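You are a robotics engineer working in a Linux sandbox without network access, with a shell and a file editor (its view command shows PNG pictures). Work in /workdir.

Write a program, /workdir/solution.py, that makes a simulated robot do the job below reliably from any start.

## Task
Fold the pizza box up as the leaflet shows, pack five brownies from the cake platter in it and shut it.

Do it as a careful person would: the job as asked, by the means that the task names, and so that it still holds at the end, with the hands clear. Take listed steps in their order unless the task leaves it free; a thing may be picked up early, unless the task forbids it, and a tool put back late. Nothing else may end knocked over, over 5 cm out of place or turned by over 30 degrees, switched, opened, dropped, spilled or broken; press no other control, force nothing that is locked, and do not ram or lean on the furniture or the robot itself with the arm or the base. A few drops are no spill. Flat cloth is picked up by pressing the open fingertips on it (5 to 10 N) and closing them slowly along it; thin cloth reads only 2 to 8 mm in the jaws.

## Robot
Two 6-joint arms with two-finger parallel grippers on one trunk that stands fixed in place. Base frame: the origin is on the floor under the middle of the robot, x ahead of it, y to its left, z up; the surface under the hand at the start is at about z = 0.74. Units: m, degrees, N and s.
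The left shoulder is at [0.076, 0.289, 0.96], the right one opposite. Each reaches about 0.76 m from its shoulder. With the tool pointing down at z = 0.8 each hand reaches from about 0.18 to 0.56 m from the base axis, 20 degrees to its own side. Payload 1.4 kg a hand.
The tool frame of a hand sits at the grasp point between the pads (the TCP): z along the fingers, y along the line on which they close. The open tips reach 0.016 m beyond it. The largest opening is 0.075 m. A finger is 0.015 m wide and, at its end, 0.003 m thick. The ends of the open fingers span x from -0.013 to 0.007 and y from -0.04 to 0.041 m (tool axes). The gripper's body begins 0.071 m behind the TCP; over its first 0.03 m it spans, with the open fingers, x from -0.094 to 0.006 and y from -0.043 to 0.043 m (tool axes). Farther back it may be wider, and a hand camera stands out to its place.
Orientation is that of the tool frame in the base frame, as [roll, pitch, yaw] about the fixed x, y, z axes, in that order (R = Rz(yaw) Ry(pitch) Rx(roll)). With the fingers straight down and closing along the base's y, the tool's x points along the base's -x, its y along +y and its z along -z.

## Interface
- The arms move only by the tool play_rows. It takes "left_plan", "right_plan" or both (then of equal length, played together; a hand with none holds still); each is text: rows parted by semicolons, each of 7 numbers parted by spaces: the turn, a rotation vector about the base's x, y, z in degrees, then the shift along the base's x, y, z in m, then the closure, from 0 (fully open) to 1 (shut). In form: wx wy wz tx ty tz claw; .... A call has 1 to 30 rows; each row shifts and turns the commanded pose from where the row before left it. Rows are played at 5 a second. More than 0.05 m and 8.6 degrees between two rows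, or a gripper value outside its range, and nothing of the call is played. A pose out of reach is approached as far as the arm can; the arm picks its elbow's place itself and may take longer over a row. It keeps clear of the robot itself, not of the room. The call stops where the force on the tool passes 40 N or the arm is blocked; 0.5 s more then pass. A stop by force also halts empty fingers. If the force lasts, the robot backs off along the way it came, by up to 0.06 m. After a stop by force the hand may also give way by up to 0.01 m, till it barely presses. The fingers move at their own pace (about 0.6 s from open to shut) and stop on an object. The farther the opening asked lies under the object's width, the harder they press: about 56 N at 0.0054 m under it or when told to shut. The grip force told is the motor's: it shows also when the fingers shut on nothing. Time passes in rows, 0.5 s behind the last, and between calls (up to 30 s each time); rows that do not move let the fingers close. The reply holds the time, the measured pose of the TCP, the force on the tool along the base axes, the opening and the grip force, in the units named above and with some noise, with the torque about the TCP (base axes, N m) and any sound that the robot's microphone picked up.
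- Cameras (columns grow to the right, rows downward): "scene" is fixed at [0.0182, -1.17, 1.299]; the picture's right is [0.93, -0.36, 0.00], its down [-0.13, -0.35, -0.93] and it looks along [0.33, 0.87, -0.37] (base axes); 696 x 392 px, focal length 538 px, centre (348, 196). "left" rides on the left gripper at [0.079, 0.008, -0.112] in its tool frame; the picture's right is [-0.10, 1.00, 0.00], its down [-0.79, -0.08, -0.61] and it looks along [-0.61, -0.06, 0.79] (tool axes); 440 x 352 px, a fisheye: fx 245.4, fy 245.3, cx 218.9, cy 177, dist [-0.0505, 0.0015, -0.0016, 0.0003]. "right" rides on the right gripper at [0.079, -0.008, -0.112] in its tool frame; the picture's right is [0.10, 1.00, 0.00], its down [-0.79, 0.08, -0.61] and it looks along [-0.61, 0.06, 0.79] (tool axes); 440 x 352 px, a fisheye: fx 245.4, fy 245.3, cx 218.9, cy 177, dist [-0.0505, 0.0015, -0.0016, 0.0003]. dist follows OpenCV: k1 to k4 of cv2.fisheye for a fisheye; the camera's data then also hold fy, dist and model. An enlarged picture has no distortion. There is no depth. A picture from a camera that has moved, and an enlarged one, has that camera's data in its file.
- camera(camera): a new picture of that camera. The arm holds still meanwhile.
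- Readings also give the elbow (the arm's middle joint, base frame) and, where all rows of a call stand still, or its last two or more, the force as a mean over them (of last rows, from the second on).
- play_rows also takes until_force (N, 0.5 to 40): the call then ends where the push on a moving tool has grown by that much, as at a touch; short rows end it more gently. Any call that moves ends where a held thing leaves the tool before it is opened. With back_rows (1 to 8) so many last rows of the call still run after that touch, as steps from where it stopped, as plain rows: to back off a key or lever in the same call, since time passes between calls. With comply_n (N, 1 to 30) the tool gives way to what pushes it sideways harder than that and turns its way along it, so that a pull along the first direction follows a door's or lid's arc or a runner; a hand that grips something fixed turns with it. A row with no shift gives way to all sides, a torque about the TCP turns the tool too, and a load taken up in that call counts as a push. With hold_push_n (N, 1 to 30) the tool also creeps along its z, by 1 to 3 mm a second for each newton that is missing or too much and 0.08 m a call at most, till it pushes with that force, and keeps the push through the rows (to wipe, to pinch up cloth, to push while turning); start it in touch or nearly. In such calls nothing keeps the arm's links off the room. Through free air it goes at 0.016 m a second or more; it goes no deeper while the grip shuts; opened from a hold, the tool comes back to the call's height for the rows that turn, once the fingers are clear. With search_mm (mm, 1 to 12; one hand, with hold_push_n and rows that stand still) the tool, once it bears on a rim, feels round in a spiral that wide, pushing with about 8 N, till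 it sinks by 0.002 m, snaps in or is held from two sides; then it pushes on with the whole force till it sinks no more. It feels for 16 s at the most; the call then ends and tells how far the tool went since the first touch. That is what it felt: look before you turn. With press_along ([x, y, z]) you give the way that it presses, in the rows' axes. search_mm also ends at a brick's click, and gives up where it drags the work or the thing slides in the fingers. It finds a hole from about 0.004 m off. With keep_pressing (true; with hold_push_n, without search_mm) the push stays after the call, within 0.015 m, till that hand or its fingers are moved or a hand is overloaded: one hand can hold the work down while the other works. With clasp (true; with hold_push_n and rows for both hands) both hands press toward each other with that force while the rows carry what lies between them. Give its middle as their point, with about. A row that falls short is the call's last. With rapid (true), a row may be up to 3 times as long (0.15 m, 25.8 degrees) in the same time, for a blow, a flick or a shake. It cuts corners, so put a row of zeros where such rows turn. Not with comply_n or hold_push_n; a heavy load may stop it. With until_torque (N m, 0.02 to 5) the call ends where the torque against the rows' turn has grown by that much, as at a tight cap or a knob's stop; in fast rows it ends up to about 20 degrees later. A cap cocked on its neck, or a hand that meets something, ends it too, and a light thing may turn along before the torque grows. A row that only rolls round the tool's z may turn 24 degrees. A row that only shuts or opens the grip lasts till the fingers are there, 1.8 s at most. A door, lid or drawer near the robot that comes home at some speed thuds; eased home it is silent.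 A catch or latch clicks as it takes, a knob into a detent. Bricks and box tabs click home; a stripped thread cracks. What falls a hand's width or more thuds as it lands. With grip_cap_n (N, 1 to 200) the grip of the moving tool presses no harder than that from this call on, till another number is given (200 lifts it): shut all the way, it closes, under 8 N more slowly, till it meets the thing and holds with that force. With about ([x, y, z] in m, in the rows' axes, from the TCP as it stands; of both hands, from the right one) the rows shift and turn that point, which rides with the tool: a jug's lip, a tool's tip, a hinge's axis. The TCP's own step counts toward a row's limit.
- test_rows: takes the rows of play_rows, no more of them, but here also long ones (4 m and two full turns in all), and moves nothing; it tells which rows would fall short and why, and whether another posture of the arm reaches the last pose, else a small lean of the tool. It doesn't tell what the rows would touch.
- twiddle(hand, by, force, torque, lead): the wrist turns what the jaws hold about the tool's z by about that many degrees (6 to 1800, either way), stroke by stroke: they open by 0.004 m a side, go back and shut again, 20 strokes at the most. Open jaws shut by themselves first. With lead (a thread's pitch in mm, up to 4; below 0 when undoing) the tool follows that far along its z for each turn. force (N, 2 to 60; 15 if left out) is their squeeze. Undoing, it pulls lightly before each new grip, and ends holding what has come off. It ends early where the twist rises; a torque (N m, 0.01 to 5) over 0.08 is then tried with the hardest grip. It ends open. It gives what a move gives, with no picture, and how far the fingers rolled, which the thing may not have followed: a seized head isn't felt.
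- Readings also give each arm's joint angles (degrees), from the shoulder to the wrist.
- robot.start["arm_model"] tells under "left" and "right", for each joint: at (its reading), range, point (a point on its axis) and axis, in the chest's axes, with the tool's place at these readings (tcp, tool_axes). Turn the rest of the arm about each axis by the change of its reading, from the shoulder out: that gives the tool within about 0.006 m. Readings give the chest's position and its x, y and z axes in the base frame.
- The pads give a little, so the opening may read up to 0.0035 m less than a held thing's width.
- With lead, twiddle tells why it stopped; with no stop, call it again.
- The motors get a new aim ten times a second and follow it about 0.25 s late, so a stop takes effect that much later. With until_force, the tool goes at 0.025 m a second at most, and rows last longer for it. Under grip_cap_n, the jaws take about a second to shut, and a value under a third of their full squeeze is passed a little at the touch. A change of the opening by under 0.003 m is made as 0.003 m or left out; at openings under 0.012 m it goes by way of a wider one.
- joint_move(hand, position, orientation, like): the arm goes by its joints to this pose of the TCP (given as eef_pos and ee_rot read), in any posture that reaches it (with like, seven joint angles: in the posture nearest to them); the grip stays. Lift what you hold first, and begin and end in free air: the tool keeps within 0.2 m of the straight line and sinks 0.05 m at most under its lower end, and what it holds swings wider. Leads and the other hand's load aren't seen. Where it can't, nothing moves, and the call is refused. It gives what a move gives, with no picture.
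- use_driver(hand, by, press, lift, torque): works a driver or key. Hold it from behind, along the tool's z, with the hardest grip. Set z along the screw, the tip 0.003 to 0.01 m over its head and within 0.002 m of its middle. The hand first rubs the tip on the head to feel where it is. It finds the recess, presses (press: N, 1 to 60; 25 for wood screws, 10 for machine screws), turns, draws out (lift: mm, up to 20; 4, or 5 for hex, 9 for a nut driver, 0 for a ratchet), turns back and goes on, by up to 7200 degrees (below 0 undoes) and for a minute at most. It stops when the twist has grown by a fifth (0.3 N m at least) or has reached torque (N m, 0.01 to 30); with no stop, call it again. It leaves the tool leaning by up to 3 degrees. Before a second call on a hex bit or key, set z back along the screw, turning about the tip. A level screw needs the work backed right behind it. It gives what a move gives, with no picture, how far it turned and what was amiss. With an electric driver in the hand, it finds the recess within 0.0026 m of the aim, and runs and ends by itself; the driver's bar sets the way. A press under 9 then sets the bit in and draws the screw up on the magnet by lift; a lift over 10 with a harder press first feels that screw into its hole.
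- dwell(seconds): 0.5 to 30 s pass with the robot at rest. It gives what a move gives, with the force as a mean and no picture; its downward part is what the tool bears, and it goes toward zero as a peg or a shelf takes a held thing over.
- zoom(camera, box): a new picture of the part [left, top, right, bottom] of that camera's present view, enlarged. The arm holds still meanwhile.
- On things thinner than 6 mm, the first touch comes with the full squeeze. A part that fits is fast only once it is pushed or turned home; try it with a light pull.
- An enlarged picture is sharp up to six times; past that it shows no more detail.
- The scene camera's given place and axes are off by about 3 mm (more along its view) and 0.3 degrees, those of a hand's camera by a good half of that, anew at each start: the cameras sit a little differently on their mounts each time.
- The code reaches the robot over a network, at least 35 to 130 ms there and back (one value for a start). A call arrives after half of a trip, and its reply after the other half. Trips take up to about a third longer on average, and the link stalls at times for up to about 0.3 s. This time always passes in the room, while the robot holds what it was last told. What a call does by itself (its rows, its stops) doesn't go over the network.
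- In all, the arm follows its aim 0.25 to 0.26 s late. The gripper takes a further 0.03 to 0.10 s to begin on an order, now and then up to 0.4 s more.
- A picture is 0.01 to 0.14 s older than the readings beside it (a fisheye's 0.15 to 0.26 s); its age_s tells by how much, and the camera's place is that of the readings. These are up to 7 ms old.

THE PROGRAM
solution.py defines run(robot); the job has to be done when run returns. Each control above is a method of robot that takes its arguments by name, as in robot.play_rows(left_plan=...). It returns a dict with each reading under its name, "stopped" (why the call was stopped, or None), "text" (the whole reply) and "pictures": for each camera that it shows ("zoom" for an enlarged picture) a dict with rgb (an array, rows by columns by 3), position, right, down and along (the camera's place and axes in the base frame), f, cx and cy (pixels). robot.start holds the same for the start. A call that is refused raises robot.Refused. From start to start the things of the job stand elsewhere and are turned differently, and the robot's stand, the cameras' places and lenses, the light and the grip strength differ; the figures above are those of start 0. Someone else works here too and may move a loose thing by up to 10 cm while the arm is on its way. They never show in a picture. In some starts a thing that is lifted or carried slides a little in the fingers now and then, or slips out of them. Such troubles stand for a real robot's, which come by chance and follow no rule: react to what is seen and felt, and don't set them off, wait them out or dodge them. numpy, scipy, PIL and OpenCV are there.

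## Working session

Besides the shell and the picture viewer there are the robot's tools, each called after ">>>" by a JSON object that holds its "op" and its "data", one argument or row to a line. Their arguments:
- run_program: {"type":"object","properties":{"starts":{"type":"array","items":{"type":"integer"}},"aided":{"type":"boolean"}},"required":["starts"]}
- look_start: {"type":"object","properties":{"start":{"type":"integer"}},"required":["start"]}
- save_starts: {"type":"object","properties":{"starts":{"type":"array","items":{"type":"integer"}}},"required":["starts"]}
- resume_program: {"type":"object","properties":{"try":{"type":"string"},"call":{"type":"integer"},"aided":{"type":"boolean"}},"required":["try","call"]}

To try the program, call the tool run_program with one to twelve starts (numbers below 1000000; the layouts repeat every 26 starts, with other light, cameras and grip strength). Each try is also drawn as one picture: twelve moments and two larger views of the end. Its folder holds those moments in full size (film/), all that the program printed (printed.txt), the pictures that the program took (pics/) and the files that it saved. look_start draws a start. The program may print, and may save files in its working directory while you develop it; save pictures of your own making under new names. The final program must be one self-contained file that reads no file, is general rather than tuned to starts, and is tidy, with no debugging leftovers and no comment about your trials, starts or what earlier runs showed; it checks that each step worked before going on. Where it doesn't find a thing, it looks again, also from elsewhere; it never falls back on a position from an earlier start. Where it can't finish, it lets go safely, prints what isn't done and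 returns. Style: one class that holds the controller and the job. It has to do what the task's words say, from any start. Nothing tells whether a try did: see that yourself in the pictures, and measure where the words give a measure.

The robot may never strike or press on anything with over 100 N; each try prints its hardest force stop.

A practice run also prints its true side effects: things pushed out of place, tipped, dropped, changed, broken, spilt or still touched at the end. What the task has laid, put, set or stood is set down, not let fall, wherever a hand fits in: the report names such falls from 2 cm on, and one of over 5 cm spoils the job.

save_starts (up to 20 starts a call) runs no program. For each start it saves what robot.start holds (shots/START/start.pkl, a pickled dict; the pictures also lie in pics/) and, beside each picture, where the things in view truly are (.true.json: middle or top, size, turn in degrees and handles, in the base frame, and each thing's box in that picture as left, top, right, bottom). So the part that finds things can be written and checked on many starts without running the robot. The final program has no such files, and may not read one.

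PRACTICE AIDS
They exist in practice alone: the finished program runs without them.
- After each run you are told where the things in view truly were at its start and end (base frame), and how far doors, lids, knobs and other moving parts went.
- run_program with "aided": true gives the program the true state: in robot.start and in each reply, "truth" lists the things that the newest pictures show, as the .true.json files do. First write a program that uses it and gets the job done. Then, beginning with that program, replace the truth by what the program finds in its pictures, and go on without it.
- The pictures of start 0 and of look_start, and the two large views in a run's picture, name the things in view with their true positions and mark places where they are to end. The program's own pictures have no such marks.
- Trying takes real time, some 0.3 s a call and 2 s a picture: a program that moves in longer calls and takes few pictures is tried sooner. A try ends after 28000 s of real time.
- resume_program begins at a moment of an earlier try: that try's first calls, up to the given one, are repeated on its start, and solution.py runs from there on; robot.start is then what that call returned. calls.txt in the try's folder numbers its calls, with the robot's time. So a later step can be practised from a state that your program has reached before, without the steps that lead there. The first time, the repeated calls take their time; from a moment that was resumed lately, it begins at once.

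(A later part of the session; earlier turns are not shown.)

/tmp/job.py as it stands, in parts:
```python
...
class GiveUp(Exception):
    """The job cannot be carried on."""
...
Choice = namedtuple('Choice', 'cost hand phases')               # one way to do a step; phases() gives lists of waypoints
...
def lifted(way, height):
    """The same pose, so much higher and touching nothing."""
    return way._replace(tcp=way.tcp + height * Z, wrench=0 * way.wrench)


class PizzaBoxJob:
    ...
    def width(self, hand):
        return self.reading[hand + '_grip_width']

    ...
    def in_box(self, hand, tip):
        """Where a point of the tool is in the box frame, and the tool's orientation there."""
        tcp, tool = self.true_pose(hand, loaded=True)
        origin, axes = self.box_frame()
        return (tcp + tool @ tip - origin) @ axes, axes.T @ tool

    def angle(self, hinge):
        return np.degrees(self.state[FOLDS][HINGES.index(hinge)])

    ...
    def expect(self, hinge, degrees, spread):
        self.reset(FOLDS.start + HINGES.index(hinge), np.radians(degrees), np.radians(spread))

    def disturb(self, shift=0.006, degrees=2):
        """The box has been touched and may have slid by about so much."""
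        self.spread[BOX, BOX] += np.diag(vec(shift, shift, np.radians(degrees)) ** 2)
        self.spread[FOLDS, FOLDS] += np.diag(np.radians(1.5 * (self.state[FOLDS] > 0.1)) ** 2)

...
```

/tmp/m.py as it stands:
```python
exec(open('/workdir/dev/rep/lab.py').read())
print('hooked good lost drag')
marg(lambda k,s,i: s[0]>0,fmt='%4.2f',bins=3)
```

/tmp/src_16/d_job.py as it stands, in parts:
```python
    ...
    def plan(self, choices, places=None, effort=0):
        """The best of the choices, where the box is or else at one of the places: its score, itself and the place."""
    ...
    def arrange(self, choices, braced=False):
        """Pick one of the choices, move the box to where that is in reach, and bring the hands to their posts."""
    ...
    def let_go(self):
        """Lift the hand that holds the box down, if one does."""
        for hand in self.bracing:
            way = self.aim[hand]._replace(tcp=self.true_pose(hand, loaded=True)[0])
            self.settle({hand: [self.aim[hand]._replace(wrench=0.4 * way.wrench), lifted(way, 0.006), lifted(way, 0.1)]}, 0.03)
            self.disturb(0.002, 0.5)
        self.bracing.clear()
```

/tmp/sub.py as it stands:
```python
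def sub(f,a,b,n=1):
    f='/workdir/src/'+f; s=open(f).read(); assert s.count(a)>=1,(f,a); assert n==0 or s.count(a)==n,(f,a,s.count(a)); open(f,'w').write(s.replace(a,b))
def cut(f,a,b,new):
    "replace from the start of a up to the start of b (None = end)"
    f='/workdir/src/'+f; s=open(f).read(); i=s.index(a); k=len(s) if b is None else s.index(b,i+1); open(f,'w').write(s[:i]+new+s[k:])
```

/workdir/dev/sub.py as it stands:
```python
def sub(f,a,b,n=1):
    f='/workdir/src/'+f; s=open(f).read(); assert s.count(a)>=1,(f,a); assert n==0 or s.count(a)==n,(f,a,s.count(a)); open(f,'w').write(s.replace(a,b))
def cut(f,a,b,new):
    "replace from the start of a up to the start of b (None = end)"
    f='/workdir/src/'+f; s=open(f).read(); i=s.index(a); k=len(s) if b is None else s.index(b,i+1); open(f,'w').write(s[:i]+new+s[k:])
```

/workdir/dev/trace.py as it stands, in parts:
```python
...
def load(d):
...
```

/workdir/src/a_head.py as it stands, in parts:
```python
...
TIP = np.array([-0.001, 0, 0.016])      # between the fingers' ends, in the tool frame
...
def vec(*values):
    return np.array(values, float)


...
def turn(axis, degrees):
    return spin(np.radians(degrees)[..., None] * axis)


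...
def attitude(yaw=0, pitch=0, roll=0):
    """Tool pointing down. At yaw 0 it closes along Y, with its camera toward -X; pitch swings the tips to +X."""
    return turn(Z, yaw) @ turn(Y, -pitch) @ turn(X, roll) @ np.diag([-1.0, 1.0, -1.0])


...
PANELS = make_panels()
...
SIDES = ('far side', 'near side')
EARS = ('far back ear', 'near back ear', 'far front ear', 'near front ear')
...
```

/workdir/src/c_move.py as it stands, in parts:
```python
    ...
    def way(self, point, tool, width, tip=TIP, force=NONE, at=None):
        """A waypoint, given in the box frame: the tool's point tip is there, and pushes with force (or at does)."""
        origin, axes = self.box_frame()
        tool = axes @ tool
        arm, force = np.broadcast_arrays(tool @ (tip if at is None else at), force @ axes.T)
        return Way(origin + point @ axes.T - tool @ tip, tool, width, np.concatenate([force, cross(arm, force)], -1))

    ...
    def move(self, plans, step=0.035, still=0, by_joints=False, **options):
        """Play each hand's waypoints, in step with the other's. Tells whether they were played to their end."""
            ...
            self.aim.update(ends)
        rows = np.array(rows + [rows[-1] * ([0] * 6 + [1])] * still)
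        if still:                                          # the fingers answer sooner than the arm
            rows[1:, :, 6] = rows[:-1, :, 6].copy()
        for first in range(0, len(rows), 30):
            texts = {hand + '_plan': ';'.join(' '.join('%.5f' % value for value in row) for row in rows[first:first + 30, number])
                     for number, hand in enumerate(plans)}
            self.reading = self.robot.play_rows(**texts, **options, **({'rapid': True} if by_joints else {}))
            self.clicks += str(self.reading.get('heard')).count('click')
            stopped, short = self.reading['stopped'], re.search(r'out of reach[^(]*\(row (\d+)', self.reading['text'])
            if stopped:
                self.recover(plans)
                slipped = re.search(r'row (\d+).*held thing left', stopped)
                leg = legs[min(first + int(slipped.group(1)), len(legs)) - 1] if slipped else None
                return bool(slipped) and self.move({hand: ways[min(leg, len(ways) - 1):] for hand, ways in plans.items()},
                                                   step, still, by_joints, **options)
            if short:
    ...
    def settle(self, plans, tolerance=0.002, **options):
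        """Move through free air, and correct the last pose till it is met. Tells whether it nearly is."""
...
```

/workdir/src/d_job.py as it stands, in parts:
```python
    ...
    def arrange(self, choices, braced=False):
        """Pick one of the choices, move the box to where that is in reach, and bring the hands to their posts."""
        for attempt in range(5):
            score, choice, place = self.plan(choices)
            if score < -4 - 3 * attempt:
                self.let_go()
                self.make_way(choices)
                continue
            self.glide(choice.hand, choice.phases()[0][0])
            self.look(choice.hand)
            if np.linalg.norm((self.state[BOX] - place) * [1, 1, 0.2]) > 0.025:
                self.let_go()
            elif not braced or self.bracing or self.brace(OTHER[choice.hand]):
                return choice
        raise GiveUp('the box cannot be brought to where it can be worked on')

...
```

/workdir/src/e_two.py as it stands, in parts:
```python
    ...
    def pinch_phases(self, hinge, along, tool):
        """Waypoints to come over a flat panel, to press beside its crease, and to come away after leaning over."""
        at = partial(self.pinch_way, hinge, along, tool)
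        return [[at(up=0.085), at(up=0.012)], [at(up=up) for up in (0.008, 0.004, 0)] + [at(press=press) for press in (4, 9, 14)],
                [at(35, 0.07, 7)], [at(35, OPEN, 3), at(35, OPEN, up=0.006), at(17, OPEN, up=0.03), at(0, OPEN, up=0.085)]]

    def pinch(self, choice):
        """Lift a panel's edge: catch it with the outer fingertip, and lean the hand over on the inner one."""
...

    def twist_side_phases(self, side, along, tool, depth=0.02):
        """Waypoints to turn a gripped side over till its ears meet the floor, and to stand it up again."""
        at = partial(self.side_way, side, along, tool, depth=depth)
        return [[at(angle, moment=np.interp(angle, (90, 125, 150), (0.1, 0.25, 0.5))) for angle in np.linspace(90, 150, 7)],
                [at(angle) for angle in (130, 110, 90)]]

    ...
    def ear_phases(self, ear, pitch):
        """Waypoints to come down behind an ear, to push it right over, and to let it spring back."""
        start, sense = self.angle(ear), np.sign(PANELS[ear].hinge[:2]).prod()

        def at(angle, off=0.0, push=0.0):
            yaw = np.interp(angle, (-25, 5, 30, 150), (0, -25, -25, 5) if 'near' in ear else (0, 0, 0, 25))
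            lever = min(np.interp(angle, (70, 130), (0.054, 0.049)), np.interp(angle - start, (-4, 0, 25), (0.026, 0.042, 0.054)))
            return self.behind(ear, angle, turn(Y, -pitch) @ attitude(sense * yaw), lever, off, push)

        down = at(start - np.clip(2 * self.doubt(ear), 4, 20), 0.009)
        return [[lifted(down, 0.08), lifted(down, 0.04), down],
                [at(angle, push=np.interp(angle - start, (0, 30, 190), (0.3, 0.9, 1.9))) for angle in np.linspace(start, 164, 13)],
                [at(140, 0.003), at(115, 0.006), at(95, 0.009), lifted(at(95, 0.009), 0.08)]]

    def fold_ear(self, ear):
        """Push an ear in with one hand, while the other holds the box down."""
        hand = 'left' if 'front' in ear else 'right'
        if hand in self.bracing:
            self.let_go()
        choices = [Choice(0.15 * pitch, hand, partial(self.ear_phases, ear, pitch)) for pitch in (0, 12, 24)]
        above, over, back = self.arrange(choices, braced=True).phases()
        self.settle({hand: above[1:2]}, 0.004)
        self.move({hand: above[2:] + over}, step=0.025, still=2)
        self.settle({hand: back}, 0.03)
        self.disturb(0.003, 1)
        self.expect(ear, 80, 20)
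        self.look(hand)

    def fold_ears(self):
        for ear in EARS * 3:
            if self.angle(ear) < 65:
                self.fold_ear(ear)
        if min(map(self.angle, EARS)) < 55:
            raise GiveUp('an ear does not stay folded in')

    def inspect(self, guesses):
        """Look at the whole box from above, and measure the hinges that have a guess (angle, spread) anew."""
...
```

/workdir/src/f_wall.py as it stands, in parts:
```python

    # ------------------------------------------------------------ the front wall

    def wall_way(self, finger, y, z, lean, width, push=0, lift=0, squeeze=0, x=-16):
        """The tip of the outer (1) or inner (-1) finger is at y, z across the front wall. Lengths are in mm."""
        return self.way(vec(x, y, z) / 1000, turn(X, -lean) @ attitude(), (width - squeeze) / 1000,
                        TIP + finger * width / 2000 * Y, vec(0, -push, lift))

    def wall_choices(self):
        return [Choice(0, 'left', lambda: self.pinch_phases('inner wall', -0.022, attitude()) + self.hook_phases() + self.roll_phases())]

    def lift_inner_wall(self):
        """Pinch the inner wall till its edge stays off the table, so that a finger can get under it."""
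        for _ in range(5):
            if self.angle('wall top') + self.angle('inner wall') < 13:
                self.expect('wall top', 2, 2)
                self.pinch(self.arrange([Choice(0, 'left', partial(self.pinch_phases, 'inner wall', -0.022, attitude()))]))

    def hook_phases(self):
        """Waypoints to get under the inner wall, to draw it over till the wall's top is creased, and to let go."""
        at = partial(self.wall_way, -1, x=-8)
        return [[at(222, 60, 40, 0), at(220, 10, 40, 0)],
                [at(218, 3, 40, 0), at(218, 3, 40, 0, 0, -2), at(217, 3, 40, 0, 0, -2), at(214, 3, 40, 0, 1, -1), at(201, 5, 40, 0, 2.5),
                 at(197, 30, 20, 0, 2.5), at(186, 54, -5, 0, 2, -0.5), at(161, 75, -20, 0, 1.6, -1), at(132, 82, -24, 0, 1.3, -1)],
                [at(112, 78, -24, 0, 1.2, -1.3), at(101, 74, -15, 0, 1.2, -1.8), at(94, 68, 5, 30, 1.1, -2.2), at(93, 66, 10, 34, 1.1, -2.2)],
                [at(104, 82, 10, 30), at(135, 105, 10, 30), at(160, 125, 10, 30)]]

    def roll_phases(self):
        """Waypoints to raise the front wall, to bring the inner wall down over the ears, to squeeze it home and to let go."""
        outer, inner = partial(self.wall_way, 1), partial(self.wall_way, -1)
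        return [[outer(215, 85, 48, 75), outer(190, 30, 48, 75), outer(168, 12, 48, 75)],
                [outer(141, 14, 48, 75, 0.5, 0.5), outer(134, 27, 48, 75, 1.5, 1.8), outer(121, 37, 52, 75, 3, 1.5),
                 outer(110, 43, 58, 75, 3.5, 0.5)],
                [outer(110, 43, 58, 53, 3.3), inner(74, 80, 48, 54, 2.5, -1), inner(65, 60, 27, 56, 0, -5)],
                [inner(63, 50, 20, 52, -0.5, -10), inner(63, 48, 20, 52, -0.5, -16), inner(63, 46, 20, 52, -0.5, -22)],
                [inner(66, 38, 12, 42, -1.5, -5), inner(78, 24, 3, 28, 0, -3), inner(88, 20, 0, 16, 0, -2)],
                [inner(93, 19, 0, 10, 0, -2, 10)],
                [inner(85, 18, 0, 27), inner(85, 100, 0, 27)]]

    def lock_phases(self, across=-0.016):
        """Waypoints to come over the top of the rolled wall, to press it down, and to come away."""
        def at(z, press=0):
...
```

```bash
cd /workdir; sed -n 175,215p src/b_see.py; sleep 60; cat /tmp/w10.out; python3 /tmp/m.py; grep -h "click" runs/04[6-9]_start1/log.txt runs/054*/log.txt | cut -c1-200 | head
```

```text
        return state, spread, matches / max(np.sum(clear | found), 1), matches

    def from_above(self, hand, picture, height, corner, size, pitch):
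        """The picture as laid on a level plane: rows run along the base's x and columns along its y."""
        place, axes = self.eye(hand, picture, self.state)
        rows, columns = np.indices(size)
        points = np.stack([corner[0] + rows * pitch, corner[1] + columns * pitch, np.full(size, TABLE + height)], -1)
        pixels = project(picture, (points - place) @ axes).astype(np.float32)
        return cv2.remap(picture['rgb'], pixels[..., 0], pixels[..., 1], cv2.INTER_LINEAR)

    def search(self, hand, picture):
        """Guesses of the state, with the box wherever on the table its shape matches the picture best."""
        pitch, corner, half = 0.005, vec(-0.3, -0.85), 90
        _, warmth, light = colour_planes(self.from_above(hand, picture, CARD, corner, (280, 340), pitch))
        evidence = np.where(warmth > 0.13, 1, np.where(light > DARK, -1, 0)).astype(np.float32)
        eye = self.eye_in_box(hand, picture, self.state)[0]
        grid = np.stack([*(np.indices((2 * half + 1,) * 2) - half) * pitch, np.zeros((2 * half + 1,) * 2)], -1)
        shadow = np.isfinite(cast(fold_blank(self.state[FOLDS]), eye, grid.reshape(-1, 3) - eye))
        shadow = shadow.reshape(grid.shape[:2]).astype(np.float32)
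        template = 2 * shadow - cv2.dilate(shadow, np.ones((9, 9)))
        guesses = []
        for yaw in range(-60, 61, 4):
            turned = cv2.warpAffine(template, cv2.getRotationMatrix2D((half, half), yaw, 1), template.shape)
            _, score, _, (column, row) = cv2.minMaxLoc(cv2.matchTemplate(evidence, turned, cv2.TM_CCORR))
            guesses.append((score, *(corner + (vec(row, column) + half) * pitch), np.radians(yaw)))
        return max(guesses)[1:]

    def scan(self, hand, picture, state, hinge):
        """The state with this hinge at the angle whose silhouette agrees best with the picture."""
        _, warmth, light = colour_planes(picture['rgb'])
        place, axes = self.eye_in_box(hand, picture, state)
        index, moved = FOLDS.start + HINGES.index(hinge), MOVED_BY[RIM_PANEL, HINGES.index(hinge)]
        trials = np.repeat(state[None], 41, 0)
        trials[:, index] = np.maximum(self.state[index] + np.radians(self.doubt(hinge)) * np.linspace(-3, 3, 41), -0.7 * ('ear' in hinge))
        shapes = [fold_blank(trial[FOLDS]) for trial in trials]
        owner, inset = RIM_PANEL[moved][::2], (RIM_POINT - 0.002 * RIM_OUT)[moved][::2]
        rays = np.concatenate([np.einsum('nij,nj->ni', turns[owner], inset) + shifts[owner] for turns, shifts in shapes]) - place
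        pixels = project(picture, rays @ axes)
        evidence = np.where(sample(warmth, pixels) > 0.13, 1, np.where(sample(light, pixels) > DARK, -1, 0))
        scores = vec(*(evidence @ np.isfinite(cast(shape, place, rays)) for shape in shapes))
        return trials[np.argmax(scores - np.linspace(-3, 3, 41) ** 2)]
n 200 of 200 mean 0.39 0.61 0.32 0.12 292s
E        (30,66)            0.06 0.32 0.45 0.72 | 0.42 0.60 0.64 0.80 | 0.50 0.34 0.30 0.13 | 0.15 0.10 0.05 0.15
S        (73,79)            0.34 0.51 0.35 0.38 | 0.56 0.71 0.57 0.64 | 0.32 0.22 0.35 0.36 | 0.22 0.09 0.12 0.00
mu_card  (0.4,0.65)         0.44 0.41 0.39 0.30 | 0.70 0.67 0.63 0.43 | 0.30 0.33 0.37 0.26 | 0.00 0.02 0.06 0.41
mu_pad   (0.8,1.1)          0.24 0.41 0.50 0.44 | 0.43 0.69 0.68 0.68 | 0.48 0.29 0.24 0.22 | 0.15 0.03 0.18 0.12
fw       (0.62,0.85)        0.58 0.35 0.33 0.31 | 0.70 0.61 0.61 0.55 | 0.20 0.35 0.29 0.42 | 0.14 0.09 0.18 0.05
moment   (0.85,1.15)        0.40 0.38 0.34 0.46 | 0.49 0.67 0.57 0.72 | 0.46 0.25 0.33 0.26 | 0.06 0.12 0.18 0.06
d        (2,8)              0.35 0.44 0.43 0.33 | 0.55 0.56 0.67 0.74 | 0.42 0.36 0.24 0.19 | 0.07 0.10 0.14 0.17
e        (0,6)              0.35 0.48 0.31 0.43 | 0.54 0.58 0.65 0.67 | 0.39 0.40 0.27 0.20 | 0.09 0.08 0.09 0.20
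hooked good lost drag
n 78 mean 1.00 0.91 0.00 0.14
E        32.4..65.7         1.00 1.00 1.00 | 0.85 1.00 0.88 | 0.00 0.00 0.00 | 0.19 0.04 0.19
S        73..78.9           1.00 1.00 1.00 | 0.81 0.96 0.96 | 0.00 0.00 0.00 | 0.35 0.04 0.04
mu_card  0.404..0.647       1.00 1.00 1.00 | 1.00 1.00 0.73 | 0.00 0.00 0.00 | 0.00 0.08 0.35
mu_pad   0.803..1.09        1.00 1.00 1.00 | 0.92 0.92 0.88 | 0.00 0.00 0.00 | 0.15 0.12 0.15
fw       0.621..0.839       1.00 1.00 1.00 | 0.88 0.92 0.92 | 0.00 0.00 0.00 | 0.12 0.19 0.12
moment   0.859..1.15        1.00 1.00 1.00 | 0.88 0.85 1.00 | 0.00 0.00 0.00 | 0.08 0.31 0.04
d        2.16..7.89         1.00 1.00 1.00 | 0.92 0.92 0.88 | 0.00 0.00 0.00 | 0.12 0.12 0.19
e        0.0329..5.92       1.00 1.00 1.00 | 0.96 0.92 0.85 | 0.00 0.00 0.00 | 0.12 0.15 0.15
#239 t403 go:1212 WT=80 IW=99 |l -18,93,56 w0.0 g43 F-0,-0,13  heard: click, click
press ['heard: click, click'] {}
```

```bash
cd /workdir; grep -n "wall_way\|holds_wall\|wall_choices\|face_wall" src/*.py | grep -v f_wall | cut -c1-170; grep -l "click" runs/*/log.txt; python3 - <<'E'
import pickle,glob
for f in glob.glob('/workdir/runs/04[5-9]_start1/trace.pkl'):
    for e in pickle.load(open(f,'rb')):
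        if 'click' in e[3].get('text',''): print(f,e[0],{k:v for k,v in e[3].items() if 'click' in str(v) and k!='text'})
E
sed -n 215,244p src/b_see.py
```

```text
src/e_two.py:131:        for side, choices, then in zip(sides, pinches, (pinches[1], self.wall_choices())):
src/g_lid.py:65:                self.holding = self.holds_wall()
src/g_lid.py:92:        if not self.holds_wall():
src/i_shut.py:20:        self.settle({'left': [self.wall_way(0, y, z, 35, 0) for y, z in steps]}, 0.004, step=0.02)
src/i_shut.py:35:        self.move({'left': [self.wall_way(0, 106, 27, 35, 0)]}, step=0.01)
runs/048_start1/log.txt
        return trials[np.argmax(scores - np.linspace(-3, 3, 41) ** 2)]

    def observe(self, hand, picture):
        """Update the estimate from a picture. Tells whether the box was found in it."""
        self.reset(WOBBLE, 0, WOBBLE_SPREAD)
        kept = self.state.copy(), self.spread.copy()
        for anew in (True,) if hand not in self.sighted else (False, True):
            state = self.state.copy()
            if anew:
                state[BOX] = self.search(hand, picture)
                if hand in self.sighted or not self.sighted or np.linalg.norm((state - self.state)[BOX] * [1, 1, 0.3]) > 0.06:
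                    self.reset(BOX, state[BOX], vec(0.03, 0.03, 0.1))
            state = self.fit(hand, picture, state, (28, 20, 12, 7) if anew else (14, 8, 5))[0]
            for hinge in HINGES:
                if self.doubt(hinge) > 5:
                    state = self.scan(hand, picture, state, hinge)
            state, spread, share, matches = self.fit(hand, picture, state, (7, 4, 3, 3))
            self.match = share, matches, anew
            if share > 0.6 and matches > 40:
                self.state, self.spread = state, spread
                self.sighted.add(hand)
                return True
        self.state, self.spread = kept
        return False

    def find_brownies(self, hand, picture, height, near, reach):
        """The brownies that lie so high over the table, within reach (x, y) of a place: x, y, yaw and certainty."""
        pitch, corner = 0.002, near - reach - BROWNIE[0]
        view = self.from_above(hand, picture, height + BROWNIE[2], corner, tuple((2 * (near - corner) / pitch).astype(int)), pitch)
        return find_squares(find_cake(view), round(BROWNIE[0] / pitch)) * [pitch, pitch, 1, 1] + [*corner, 0, 0]
```

```bash
cd /workdir; ls runs/048_start1 runs/049_start1 2>/dev/null | head -30; grep -n "heard" runs/048_start1/solution.py runs/049_start1/solution.py | cut -c1-220; cat runs/048_start1/printed.txt | head -5; python3 - <<'E'
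import pickle,glob
t=pickle.load(open('/workdir/runs/058_start25/trace.pkl','rb'))
for e in t:
    if 'heard' in e[3].get('text',''): print(e[0],{k:v for k,v in e[3].items() if 'heard' in k}, [l for l in e[3]['text'].split('\n') if 'heard' in l])
print(t[50][3].keys())
E
```

```text
runs/048_start1:
calls.txt
film
film.png
log.txt
pics
pics.pkl
printed.txt
snaps.pkl
solution.py

runs/049_start1:
calls.txt
film
film.png
log.txt
pics
pics.pkl
printed.txt
snaps.pkl
solution.py
MARK pressed #242 t410 IW=90 WT=89 FW=89 fFE=90 nFE=90 nBE=71 fBE=78 fS=89 nS=89
MARK end #247 t415 IW=90 WT=89 FW=89 fFE=90 nFE=90 nBE=71 fBE=78 fS=89 nS=89
dict_keys(['stopped', 'text', 'time_s', 'left_eef_pos', 'left_ee_rot', 'left_contact_force', 'left_ft_torque', 'left_grip_width', 'left_gripper_force', 'left_joint angles', 'left_elbow', 'right_eef_pos', 'right_ee_rot', 'right_contact_force', 'right_ft_torque', 'right_grip_width', 'right_gripper_force', 'right_joint angles', 'right_elbow', "left joints allow a turn about the tool's z of", 'chest position', 'chest axes'])
```

```bash
cd /workdir; python3 - <<'E'
exec(open('/tmp/sub.py').read())
sub('c_move.py',"str(self.reading.get('heard')).count('click')","self.reading['text'].count('click')")
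sub('d_job.py','''        for attempt in range(5):
            score, choice, place = self.plan(choices)
            if score''','''        if not braced:
            self.let_go()
        for attempt in range(5):
            score, choice, place = self.plan(choices)
            if score''')
sub('e_two.py','''        start, sense = self.angle(ear), np.sign(PANELS[ear].hinge[:2]).prod()
''','''        start, sense, end = self.angle(ear), np.sign(PANELS[ear].hinge[:2]).prod(), EAR_PUSH[ear.split()[1]]
''')
sub('e_two.py','np.linspace(start, 164, 13)]','np.linspace(start, end, end // 12)]')
sub('e_two.py','''[at(140, 0.003), at(115, 0.006), at(95, 0.009), lifted(at(95, 0.009), 0.08)]]''','''[at(0.85 * end, 0.003), at(0.7 * end, 0.006), at(0.58 * end, 0.009), lifted(at(0.58 * end, 0.009), 0.08)]]''')
sub('e_two.py','self.expect(ear, 80, 20)','self.expect(ear, EAR_PUSH[ear.split()[1]] / 2, 20)')
sub('e_two.py','''            if self.angle(ear) < 65:
                self.fold_ear(ear)
        if min(map(self.angle, EARS)) < 55:''','''            if self.angle(ear) < 0.4 * EAR_PUSH[ear.split()[1]]:
                self.fold_ear(ear)
        if min(map(self.angle, EARS)) < 45:''')
sub('e_two.py','''for angle in np.linspace(90, 150, 7)],''','''for angle in np.linspace(90, self.TWIST, 7)],''')
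sub('e_two.py','''    def twist_side_phases(''','''    TWIST = 150

    def twist_side_phases(''')
open('/workdir/src/f_wall.py','w').write('''
    # ------------------------------------------------------------ the front wall

    def wall_way(self, y, z, lean, width, push=0, lift=0, finger=-1, x=-8):
        """The tip of the inner (-1) or outer (1) finger is at y, z across the front wall. Lengths are in mm."""
        return self.way(vec(x, y, z) / 1000, turn(X, -lean) @ attitude(), width / 1000,
                        TIP + finger * width / 2000 * Y, vec(0, -push, lift))

    def wall_choices(self):
        return [Choice(0, 'left', lambda: self.pinch_phases('inner wall', -0.022, attitude()) + self.roll_phases())]

    def lift_inner_wall(self):
        """Pinch the inner wall till its edge stays off the table, so that a finger can get under it."""
        for _ in range(6):
            if sum(map(self.angle, WALL)) < 13:
                self.expect('wall top', 2, 2)
                self.pinch(self.arrange([Choice(0, 'left', partial(self.pinch_phases, 'inner wall', -0.022, attitude()))]))

    def roll_phases(self):
        return [[self.wall_way(*step) for step in steps] for steps in (COME, HOOK, *RAISE, *PRESS, DESCEND, LEAVE)]

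    def inner_tip(self):
        """Where the left hand's inner fingertip is in the box frame, in mm."""
        return 1000 * self.in_box('left', TIP - self.width('left') / 2 * Y)[0]

    def steer(self, steps, bias, press=0):
        """Play steps with an extra push and press. Returns the extra push that makes up for the miss at their end."""
        self.move({'left': [self.wall_way(*(step + vec(0, 0, 0, 0, bias, -press))) for step in steps]}, step=0.008, still=1)
        return np.clip(bias + 0.08 * (self.inner_tip()[1] - steps[-1][0]), -3, 3)

    def roll(self):
        """Get a finger under the inner wall, draw it over the ears, and push the front wall up with the other finger."""
        come, hook, *_, leave = self.arrange([Choice(0, 'left', self.roll_phases)], braced=True).phases()
        self.settle({'left': come}, 0.002)
        self.move({'left': hook}, step=0.012)
        bias = 0
        for steps in RAISE:
            bias = self.steer(steps, bias)
        for press in (0, 5):
            for number, steps in enumerate(PRESS):
                bias = self.steer(steps, bias, press * (number > 0))
            if self.inner_tip()[2] < 44:
                break
        self.steer(DESCEND, bias)
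        seated = self.seat()
        self.move({'left': [self.wall_way(85, self.inner_tip()[2], 0, 27)]}, still=1, grip_cap_n=200)
        self.settle({'left': leave}, 0.03)
        self.disturb(0.003, 1)
        return seated

    def seat(self):
        """Close the jaws lightly on the rolled wall, and wipe its inner layer down. Tells whether the layers have met."""
        def shut(*step):
            return self.wall_way(*step)._replace(width=0)

        for cap, lean, press in self.WIPES:
            self.move({'left': [self.wall_way(80, 22, 2, 22, -1, -6)] * int(self.width('left') > 0.022) + [shut(92, 22, 2, 12, -2, -8)]},
                      step=0.008, still=4, grip_cap_n=cap)
            if self.clicks < 2 and self.width('left') < 0.014:
                self.move({'left': [shut(93, 19, 1, 12, -3, -0.6 * press), shut(93, 14, lean, 12, -4, -press)]}, step=0.008, still=4)
            if self.clicks >= 2:
                break
        return self.width('left') < 0.014

    WIPES = ((20, -2, 20), (13, -5, 27), (30, -4, 27))

    def holds_wall(self):
        return 0.0065 < self.width('left') < 0.0102

    def lock_phases(self, across):
        """Waypoints to come over the top of the rolled wall, to press it down, and to come away."""
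        def at(z, press=0):
            return self.way(vec(across, 0.096, z), attitude(-90), 0, force=-press * Z)

        return [[at(0.1), at(0.07)], [at(0.06), at(0.055, 3), at(0.054, 10), at(0.054, 18), at(0.054, 27)], [at(0.056, 5), at(0.07), at(0.12)]]

    def lock(self, across):
        """Press the wall's top down, so that the tabs click into their slots."""
        above, down, away = self.arrange([Choice(0, 'left', partial(self.lock_phases, across))]).phases()
        if self.settle({'left': above[1:]}, 0.002):
            self.move({'left': down[:3]}, step=0.008, still=6)
            self.move({'left': down[3:]}, step=0.012, still=10)
        self.settle({'left': away}, 0.03)

    def fold_front_wall(self):
        self.clicks = 0
        for _ in range(6):
            self.lift_inner_wall()
            seated = self.roll()
            if not self.clicks:
                self.inspect(dict(zip(WALL, ((70, 12), (60, 8), (85, 15)) if seated else ((45, 14), (40, 10), (30, 22)))))
            if self.clicks or seated and self.angle('front wall') > 75:
                for hinge in SIDES + EARS[2:] + WALL:
                    self.expect(hinge, 89.5, 2)
                for across in (-0.016, 0.05, -0.05):
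                    if self.clicks < 2:
                        self.lock(across)
                if self.clicks >= 2:
                    return
        raise GiveUp('the front wall does not lock')
''')
sub('i_shut.py','self.wall_way(0, y, z, 35, 0)','self.wall_way(y, z, 35, 0, x=-16)')
sub('i_shut.py','self.wall_way(0, 106, 27, 35, 0)','self.wall_way(106, 27, 35, 0, x=-16)')
E
sed -n 1,92p src/a_head.py
```

```text
"""Fold a pizza box from its flat blank, pack five brownies in it and shut it.

Frames: "base" is the robot's frame. The "box" frame sits on the table under the middle of the box's floor,
with X across the box (away from the robot), Y toward its front wall and Z up. Lengths are in m, forces in N,
angles in degrees except in the arm's joints and in the estimator's state, which are in radians.
"""
import re
from collections import namedtuple
from functools import partial
from itertools import product

import cv2
import numpy as np
from scipy.ndimage import center_of_mass, map_coordinates
from scipy.spatial.transform import Rotation

HANDS = ('left', 'right')
OTHER = {'left': 'right', 'right': 'left'}
SIDE = {'left': 1, 'right': -1}
EYE = X, Y, Z = np.eye(3)
SKEW = np.cross(EYE, EYE[:, None]).reshape(3, 9)
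TABLE = 0.74
CARD = 0.003
OPEN = 0.075
TIP = np.array([-0.001, 0, 0.016])      # between the fingers' ends, in the tool frame
NONE = np.zeros(3)


# ---------------------------------------------------------------- rotations

def vec(*values):
    return np.array(values, float)


def spin(rotvec):
    """Rotation matrix of a rotation vector in radians. Like the functions of the arms, it also takes stacks."""
    angle = np.sqrt(np.square(rotvec).sum(-1))[..., None, None] + 1e-12
    skew = (rotvec @ SKEW).reshape(*angle.shape[:-2], 3, 3) / angle
    return EYE + np.sin(angle) * skew + (1 - np.cos(angle)) * (skew @ skew)


def turn(axis, degrees):
    return spin(np.radians(degrees)[..., None] * axis)


def apply(matrix, vector):
    return (matrix @ vector[..., None])[..., 0]


def undo(matrix):
    return np.swapaxes(matrix, -1, -2)


def cross(a, b):
    a, b = np.asarray(a), np.asarray(b)
    return a[..., [1, 2, 0]] * b[..., [2, 0, 1]] - a[..., [2, 0, 1]] * b[..., [1, 2, 0]]


def rotvec_of(matrix):
    return Rotation.from_matrix(matrix).as_rotvec()


def cos(degrees):
    return np.cos(np.radians(degrees))


def sin(degrees):
    return np.sin(np.radians(degrees))


def attitude(yaw=0, pitch=0, roll=0):
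    """Tool pointing down. At yaw 0 it closes along Y, with its camera toward -X; pitch swings the tips to +X."""
    return turn(Z, yaw) @ turn(Y, -pitch) @ turn(X, roll) @ np.diag([-1.0, 1.0, -1.0])


# ---------------------------------------------------------------- the arms

UPPER_ARM, FOREARM, WRIST, ELBOW_BEND = 0.264, 0.25224, 0.074, np.radians(13.76)
WRIST_TO_TCP = vec(0.044, 0, 0.1663)
JOINT_RANGE = np.radians([[-148, 148], [-88, 118], [2, 175], [-88, 88], [-88, 88], [-118, 118]])
STIFFNESS = vec(80, 80, 80, 10, 10, 10)                    # of the motors, N m / rad
BORNE = np.triu(np.ones((6, 6))) * vec(0, 1.5, 1.0, 0.45, 0.4, 0.8)      # the links' masses that each joint bears
FLEX = 0.07                                                # of the links, as a share of the motors' give
MOST_STRAIN = 0.084                                        # a command farther from the tool counts as a blocked arm
FRICTION_LAG = np.radians([0.23, 0.6, 0.36, 0.28, 0.35, 0.28])
# The robot keeps the commanded hand (these points of it, in the tool frame) away from a ledge of its trunk.
HULL = np.array([[x, side * y, z] for side in (-1, 1) for x, y, z in (
    (0.004, 0.04, 0.012), (0.004, 0.05, -0.03), (-0.035, 0.054, -0.029), (-0.093, 0.06, -0.063), (0.004, 0.061, -0.058),
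    (-0.092, 0.023, -0.095), (0.004, 0.035, -0.104), (0.042, 0.003, -0.135), (0.097, 0.002, -0.124), (-0.052, 0.036, -0.203))])
LEDGE = vec(0, 0, 0.8295), vec(0.144, 1, 0.0255)           # its middle and half size
COLUMN = vec(0, 0, -0.03), vec(0.05, 0.06, 0.09)           # the same for the foot of each arm, from its root
POLE = vec(-0.055, 0)                                      # an upright between the arms
```

```bash
cd /workdir; grep -n "^EARS\|^SIDES\|^WORK_DEPTH\|^BROWNIE\|^# ---" src/a_head.py; python3 - <<'E'
exec(open('/tmp/sub.py').read())
s=open('/workdir/src/a_head.py').read()
i=s.index('EARS =' ); j=s.index('\n',i); print(s[i-200:j+300])
E
```

```text
29:# ---------------------------------------------------------------- rotations
76:# ---------------------------------------------------------------- the arms
146:# ---------------------------------------------------------------- the blank
211:SIDES = ('far side', 'near side')
212:EARS = ('far back ear', 'near back ear', 'far front ear', 'near front ear')
259:# ---------------------------------------------------------------- pictures
334:BROWNIE = vec(0.048, 0.048, 0.02)
336:WORK_DEPTH = 0.35                   # of the free strip of table in front of the platter
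ame, hinge):
    return name is not None and (name == hinge or hangs_on(PANELS[name].parent, hinge))


PANELS = make_panels()
NAMES = list(PANELS)
HINGES = NAMES[1:]
SIDES = ('far side', 'near side')
EARS = ('far back ear', 'near back ear', 'far front ear', 'near front ear')
BREADTH = {'far side': 0.0516, 'near side': 0.0516, 'inner wall': 0.0482}      # from a crease to the blank's edge
MOVED_BY = np.array([[hangs_on(name, hinge) for hinge in HINGES] for name in NAMES])
RIM_PANEL, RIM_POINT, RIM_ALONG, RIM_OUT = make_rim()
STENCILS = make_stencils()


def fold_blank(a
```

```bash
cd /workdir && wc -l src/*.py && cat src/f_wall.py && sed -n 170,260p src/a_head.py
```

```text
  345 src/a_head.py
  244 src/b_see.py
  182 src/c_move.py
  169 src/d_job.py
  207 src/e_two.py
  100 src/f_wall.py
  200 src/g_lid.py
  167 src/h_pack.py
   91 src/i_shut.py
    4 src/z_run.py
 1709 total

    # ------------------------------------------------------------ the front wall

    def wall_way(self, y, z, lean, width, push=0, lift=0, finger=-1, x=-8):
        """The tip of the inner (-1) or outer (1) finger is at y, z across the front wall. Lengths are in mm."""
        return self.way(vec(x, y, z) / 1000, turn(X, -lean) @ attitude(), width / 1000,
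                        TIP + finger * width / 2000 * Y, vec(0, -push, lift))

    def wall_choices(self):
        return [Choice(0, 'left', lambda: self.pinch_phases('inner wall', -0.022, attitude()) + self.roll_phases())]

    def lift_inner_wall(self):
        """Pinch the inner wall till its edge stays off the table, so that a finger can get under it."""
        for _ in range(6):
            if sum(map(self.angle, WALL)) < 13:
                self.expect('wall top', 2, 2)
                self.pinch(self.arrange([Choice(0, 'left', partial(self.pinch_phases, 'inner wall', -0.022, attitude()))]))

    def roll_phases(self):
        return [[self.wall_way(*step) for step in steps] for steps in (COME, HOOK, *RAISE, *PRESS, DESCEND, LEAVE)]

    def inner_tip(self):
        """Where the left hand's inner fingertip is in the box frame, in mm."""
        return 1000 * self.in_box('left', TIP - self.width('left') / 2 * Y)[0]

    def steer(self, steps, bias, press=0):
        """Play steps with an extra push and press. Returns the extra push that makes up for the miss at their end."""
        self.move({'left': [self.wall_way(*(step + vec(0, 0, 0, 0, bias, -press))) for step in steps]}, step=0.008, still=1)
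        return np.clip(bias + 0.08 * (self.inner_tip()[1] - steps[-1][0]), -3, 3)

    def roll(self):
        """Get a finger under the inner wall, draw it over the ears, and push the front wall up with the other finger."""
        come, hook, *_, leave = self.arrange([Choice(0, 'left', self.roll_phases)], braced=True).phases()
        self.settle({'left': come}, 0.002)
        self.move({'left': hook}, step=0.012)
        bias = 0
        for steps in RAISE:
            bias = self.steer(steps, bias)
        for press in (0, 5):
            for number, steps in enumerate(PRESS):
                bias = self.steer(steps, bias, press * (number > 0))
            if self.inner_tip()[2] < 44:
                break
        self.steer(DESCEND, bias)
        seated = self.seat()
        self.move({'left': [self.wall_way(85, self.inner_tip()[2], 0, 27)]}, still=1, grip_cap_n=200)
        self.settle({'left': leave}, 0.03)
        self.disturb(0.003, 1)
        return seated

    def seat(self):
        """Close the jaws lightly on the rolled wall, and wipe its inner layer down. Tells whether the layers have met."""
        def shut(*step):
            return self.wall_way(*step)._replace(width=0)

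        for cap, lean, press in self.WIPES:
            self.move({'left': [self.wall_way(80, 22, 2, 22, -1, -6)] * int(self.width('left') > 0.022) + [shut(92, 22, 2, 12, -2, -8)]},
                      step=0.008, still=4, grip_cap_n=cap)
            if self.clicks < 2 and self.width('left') < 0.014:
                self.move({'left': [shut(93, 19, 1, 12, -3, -0.6 * press), shut(93, 14, lean, 12, -4, -press)]}, step=0.008, still=4)
            if self.clicks >= 2:
                break
        return self.width('left') < 0.014

    WIPES = ((20, -2, 20), (13, -5, 27), (30, -4, 27))

    def holds_wall(self):
        return 0.0065 < self.width('left') < 0.0102

    def lock_phases(self, across):
        """Waypoints to come over the top of the rolled wall, to press it down, and to come away."""
        def at(z, press=0):
            return self.way(vec(across, 0.096, z), attitude(-90), 0, force=-press * Z)

        return [[at(0.1), at(0.07)], [at(0.06), at(0.055, 3), at(0.054, 10), at(0.054, 18), at(0.054, 27)], [at(0.056, 5), at(0.07), at(0.12)]]

    def lock(self, across):
        """Press the wall's top down, so that the tabs click into their slots."""
        above, down, away = self.arrange([Choice(0, 'left', partial(self.lock_phases, across))]).phases()
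        if self.settle({'left': above[1:]}, 0.002):
            self.move({'left': down[:3]}, step=0.008, still=6)
            self.move({'left': down[3:]}, step=0.012, still=10)
        self.settle({'left': away}, 0.03)

    def fold_front_wall(self):
        self.clicks = 0
        for _ in range(6):
            self.lift_inner_wall()
            seated = self.roll()
            if not self.clicks:
                self.inspect(dict(zip(WALL, ((70, 12), (60, 8), (85, 15)) if seated else ((45, 14), (40, 10), (30, 22)))))
            if self.clicks or seated and self.angle('front wall') > 75:
                for hinge in SIDES + EARS[2:] + WALL:
                    self.expect(hinge, 89.5, 2)
                for across in (-0.016, 0.05, -0.05):
                    if self.clicks < 2:
                        self.lock(across)
                if self.clicks >= 2:
                    return
        raise GiveUp('the front wall does not lock')
                ('front ear', side + ' side', (0.123, 0.098), (0, 1),
                 [(0.0995, 0.098), (0.0995, 0.1597), (0.136, 0.1597), (0.146, 0.14), (0.146, 0.098)]),
                ('back ear', side + ' side', (0.123, -0.098), (0, -1),
                 [(0.0995, -0.098), (0.0995, -0.157), (0.136, -0.157), (0.146, -0.137), (0.146, -0.098)]),
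                ('wing', 'lid', (0.092, -0.265), (1, 0),
                 [(0.092, -0.159), (0.101, -0.1605), (0.109, -0.1655), (0.118, -0.1745), (0.1275, -0.1885),
                  (0.1355, -0.205), (0.1355, -0.322), (0.092, -0.34)])):
            panels[side + ' ' + name] = (parent, (k * hinge[0], hinge[1]), (k * outward[0], outward[1]),
                                         [(k * x, y) for x, y in outline])
    return {name: Panel(parent, vec(*hinge, 0), vec(*outward, 0), np.c_[outline, np.zeros(len(outline))])
            for name, (parent, hinge, outward, outline) in panels.items()}


def make_rim(spacing=0.005):
    """Points along all the panels' edges: panel number, place, direction along and out of the edge."""
    rim = []
    for number, panel in enumerate(PANELS.values()):
        corners = panel.outline
        sense = np.sign(cross(corners, np.roll(corners, -1, 0)).sum())
        for a, b in zip(corners, np.roll(corners, -1, 0)):
            length = np.linalg.norm(b - a)
            count, along = int(length / spacing), (b - a) / length
            rim += [(number, a + (b - a) * (i + 0.5) / count, along, sense * cross(along, Z)) for i in range(count)]
    return [np.array(column) for column in zip(*rim)]


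def make_stencils():
    """Each panel's shape on a grid of 1 mm, with the flat blank's origin at (400, 400)."""
    stencils = np.zeros((len(PANELS), 800, 800), np.uint8)
    for stencil, panel in zip(stencils, PANELS.values()):
        cv2.fillPoly(stencil, [np.round(panel.outline[:, :2] * 1000 + 400).astype(np.int32)], 1)
    return stencils.astype(bool)


def hangs_on(name, hinge):
    return name is not None and (name == hinge or hangs_on(PANELS[name].parent, hinge))


PANELS = make_panels()
NAMES = list(PANELS)
HINGES = NAMES[1:]
SIDES = ('far side', 'near side')
EARS = ('far back ear', 'near back ear', 'far front ear', 'near front ear')
BREADTH = {'far side': 0.0516, 'near side': 0.0516, 'inner wall': 0.0482}      # from a crease to the blank's edge
MOVED_BY = np.array([[hangs_on(name, hinge) for hinge in HINGES] for name in NAMES])
RIM_PANEL, RIM_POINT, RIM_ALONG, RIM_OUT = make_rim()
STENCILS = make_stencils()


def fold_blank(angles):
    """Rotation and shift that take each panel from the flat blank into the box frame, for hinge angles in rad."""
    turns, shifts = [np.eye(3)], [CARD / 2 * Z]
    for name, angle in zip(HINGES, angles):
        panel = PANELS[name]
        parent = NAMES.index(panel.parent)
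        local = spin(angle * cross(panel.outward, Z))
        turns.append(turns[parent] @ local)
        shifts.append(shifts[parent] + turns[parent] @ (panel.hinge - local @ panel.hinge))
    return np.array(turns), np.array(shifts)


def cast(shape, origin, rays):
    """How far along each ray the first panel is met, in units of the ray's length; inf where there is none."""
    nearest = np.full(len(rays), np.inf)
    for stencil, rotation, shift in zip(STENCILS, *shape):
        start, way = (origin - shift) @ rotation, rays @ rotation
        reach = -start[2] / np.where(np.abs(way[:, 2]) < 1e-9, 1e-9, way[:, 2])
        cell = np.clip((start[:2] + reach[:, None] * way[:, :2]) * 1000 + 400.5, 0, 799).astype(int)
        nearest = np.where(stencil[cell[:, 1], cell[:, 0]] & (reach > 0), np.minimum(nearest, reach), nearest)
    return nearest


def outline_from(shape, eye):
    """The edge points that are seen from eye: panel number, place, direction along the edge, and whether the
    surroundings rather than more card lie behind them."""
    turns, shifts = shape[0][RIM_PANEL], shape[1][RIM_PANEL]
    point, along, out = (np.einsum('nij,nj->ni', turns, v) for v in (RIM_POINT, RIM_ALONG, RIM_OUT))
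    point, normal = point + shifts, turns[:, :, 2]
    aside = cross(along, point - eye)
    aside *= (np.where((aside * out).sum(1) < 0, -1, 1) / np.linalg.norm(aside, axis=1))[:, None]
    distance = np.linalg.norm(point - eye, axis=1)
    margin = (0.001 + distance * 0.012)[:, None] * aside
    outside, inside = (cast(shape, eye, point + k * margin - eye) for k in (1, -1))
    gap = 0.012 / distance
    seen = (outside > 1 + gap) & (inside > 1 - gap) & np.isfinite(inside)
    point = point + CARD / 2 * np.sign((aside * normal).sum(1))[:, None] * normal
    return RIM_PANEL[seen], point[seen], aside[seen], along[seen], np.isinf(outside[seen])


# ---------------------------------------------------------------- pictures
```

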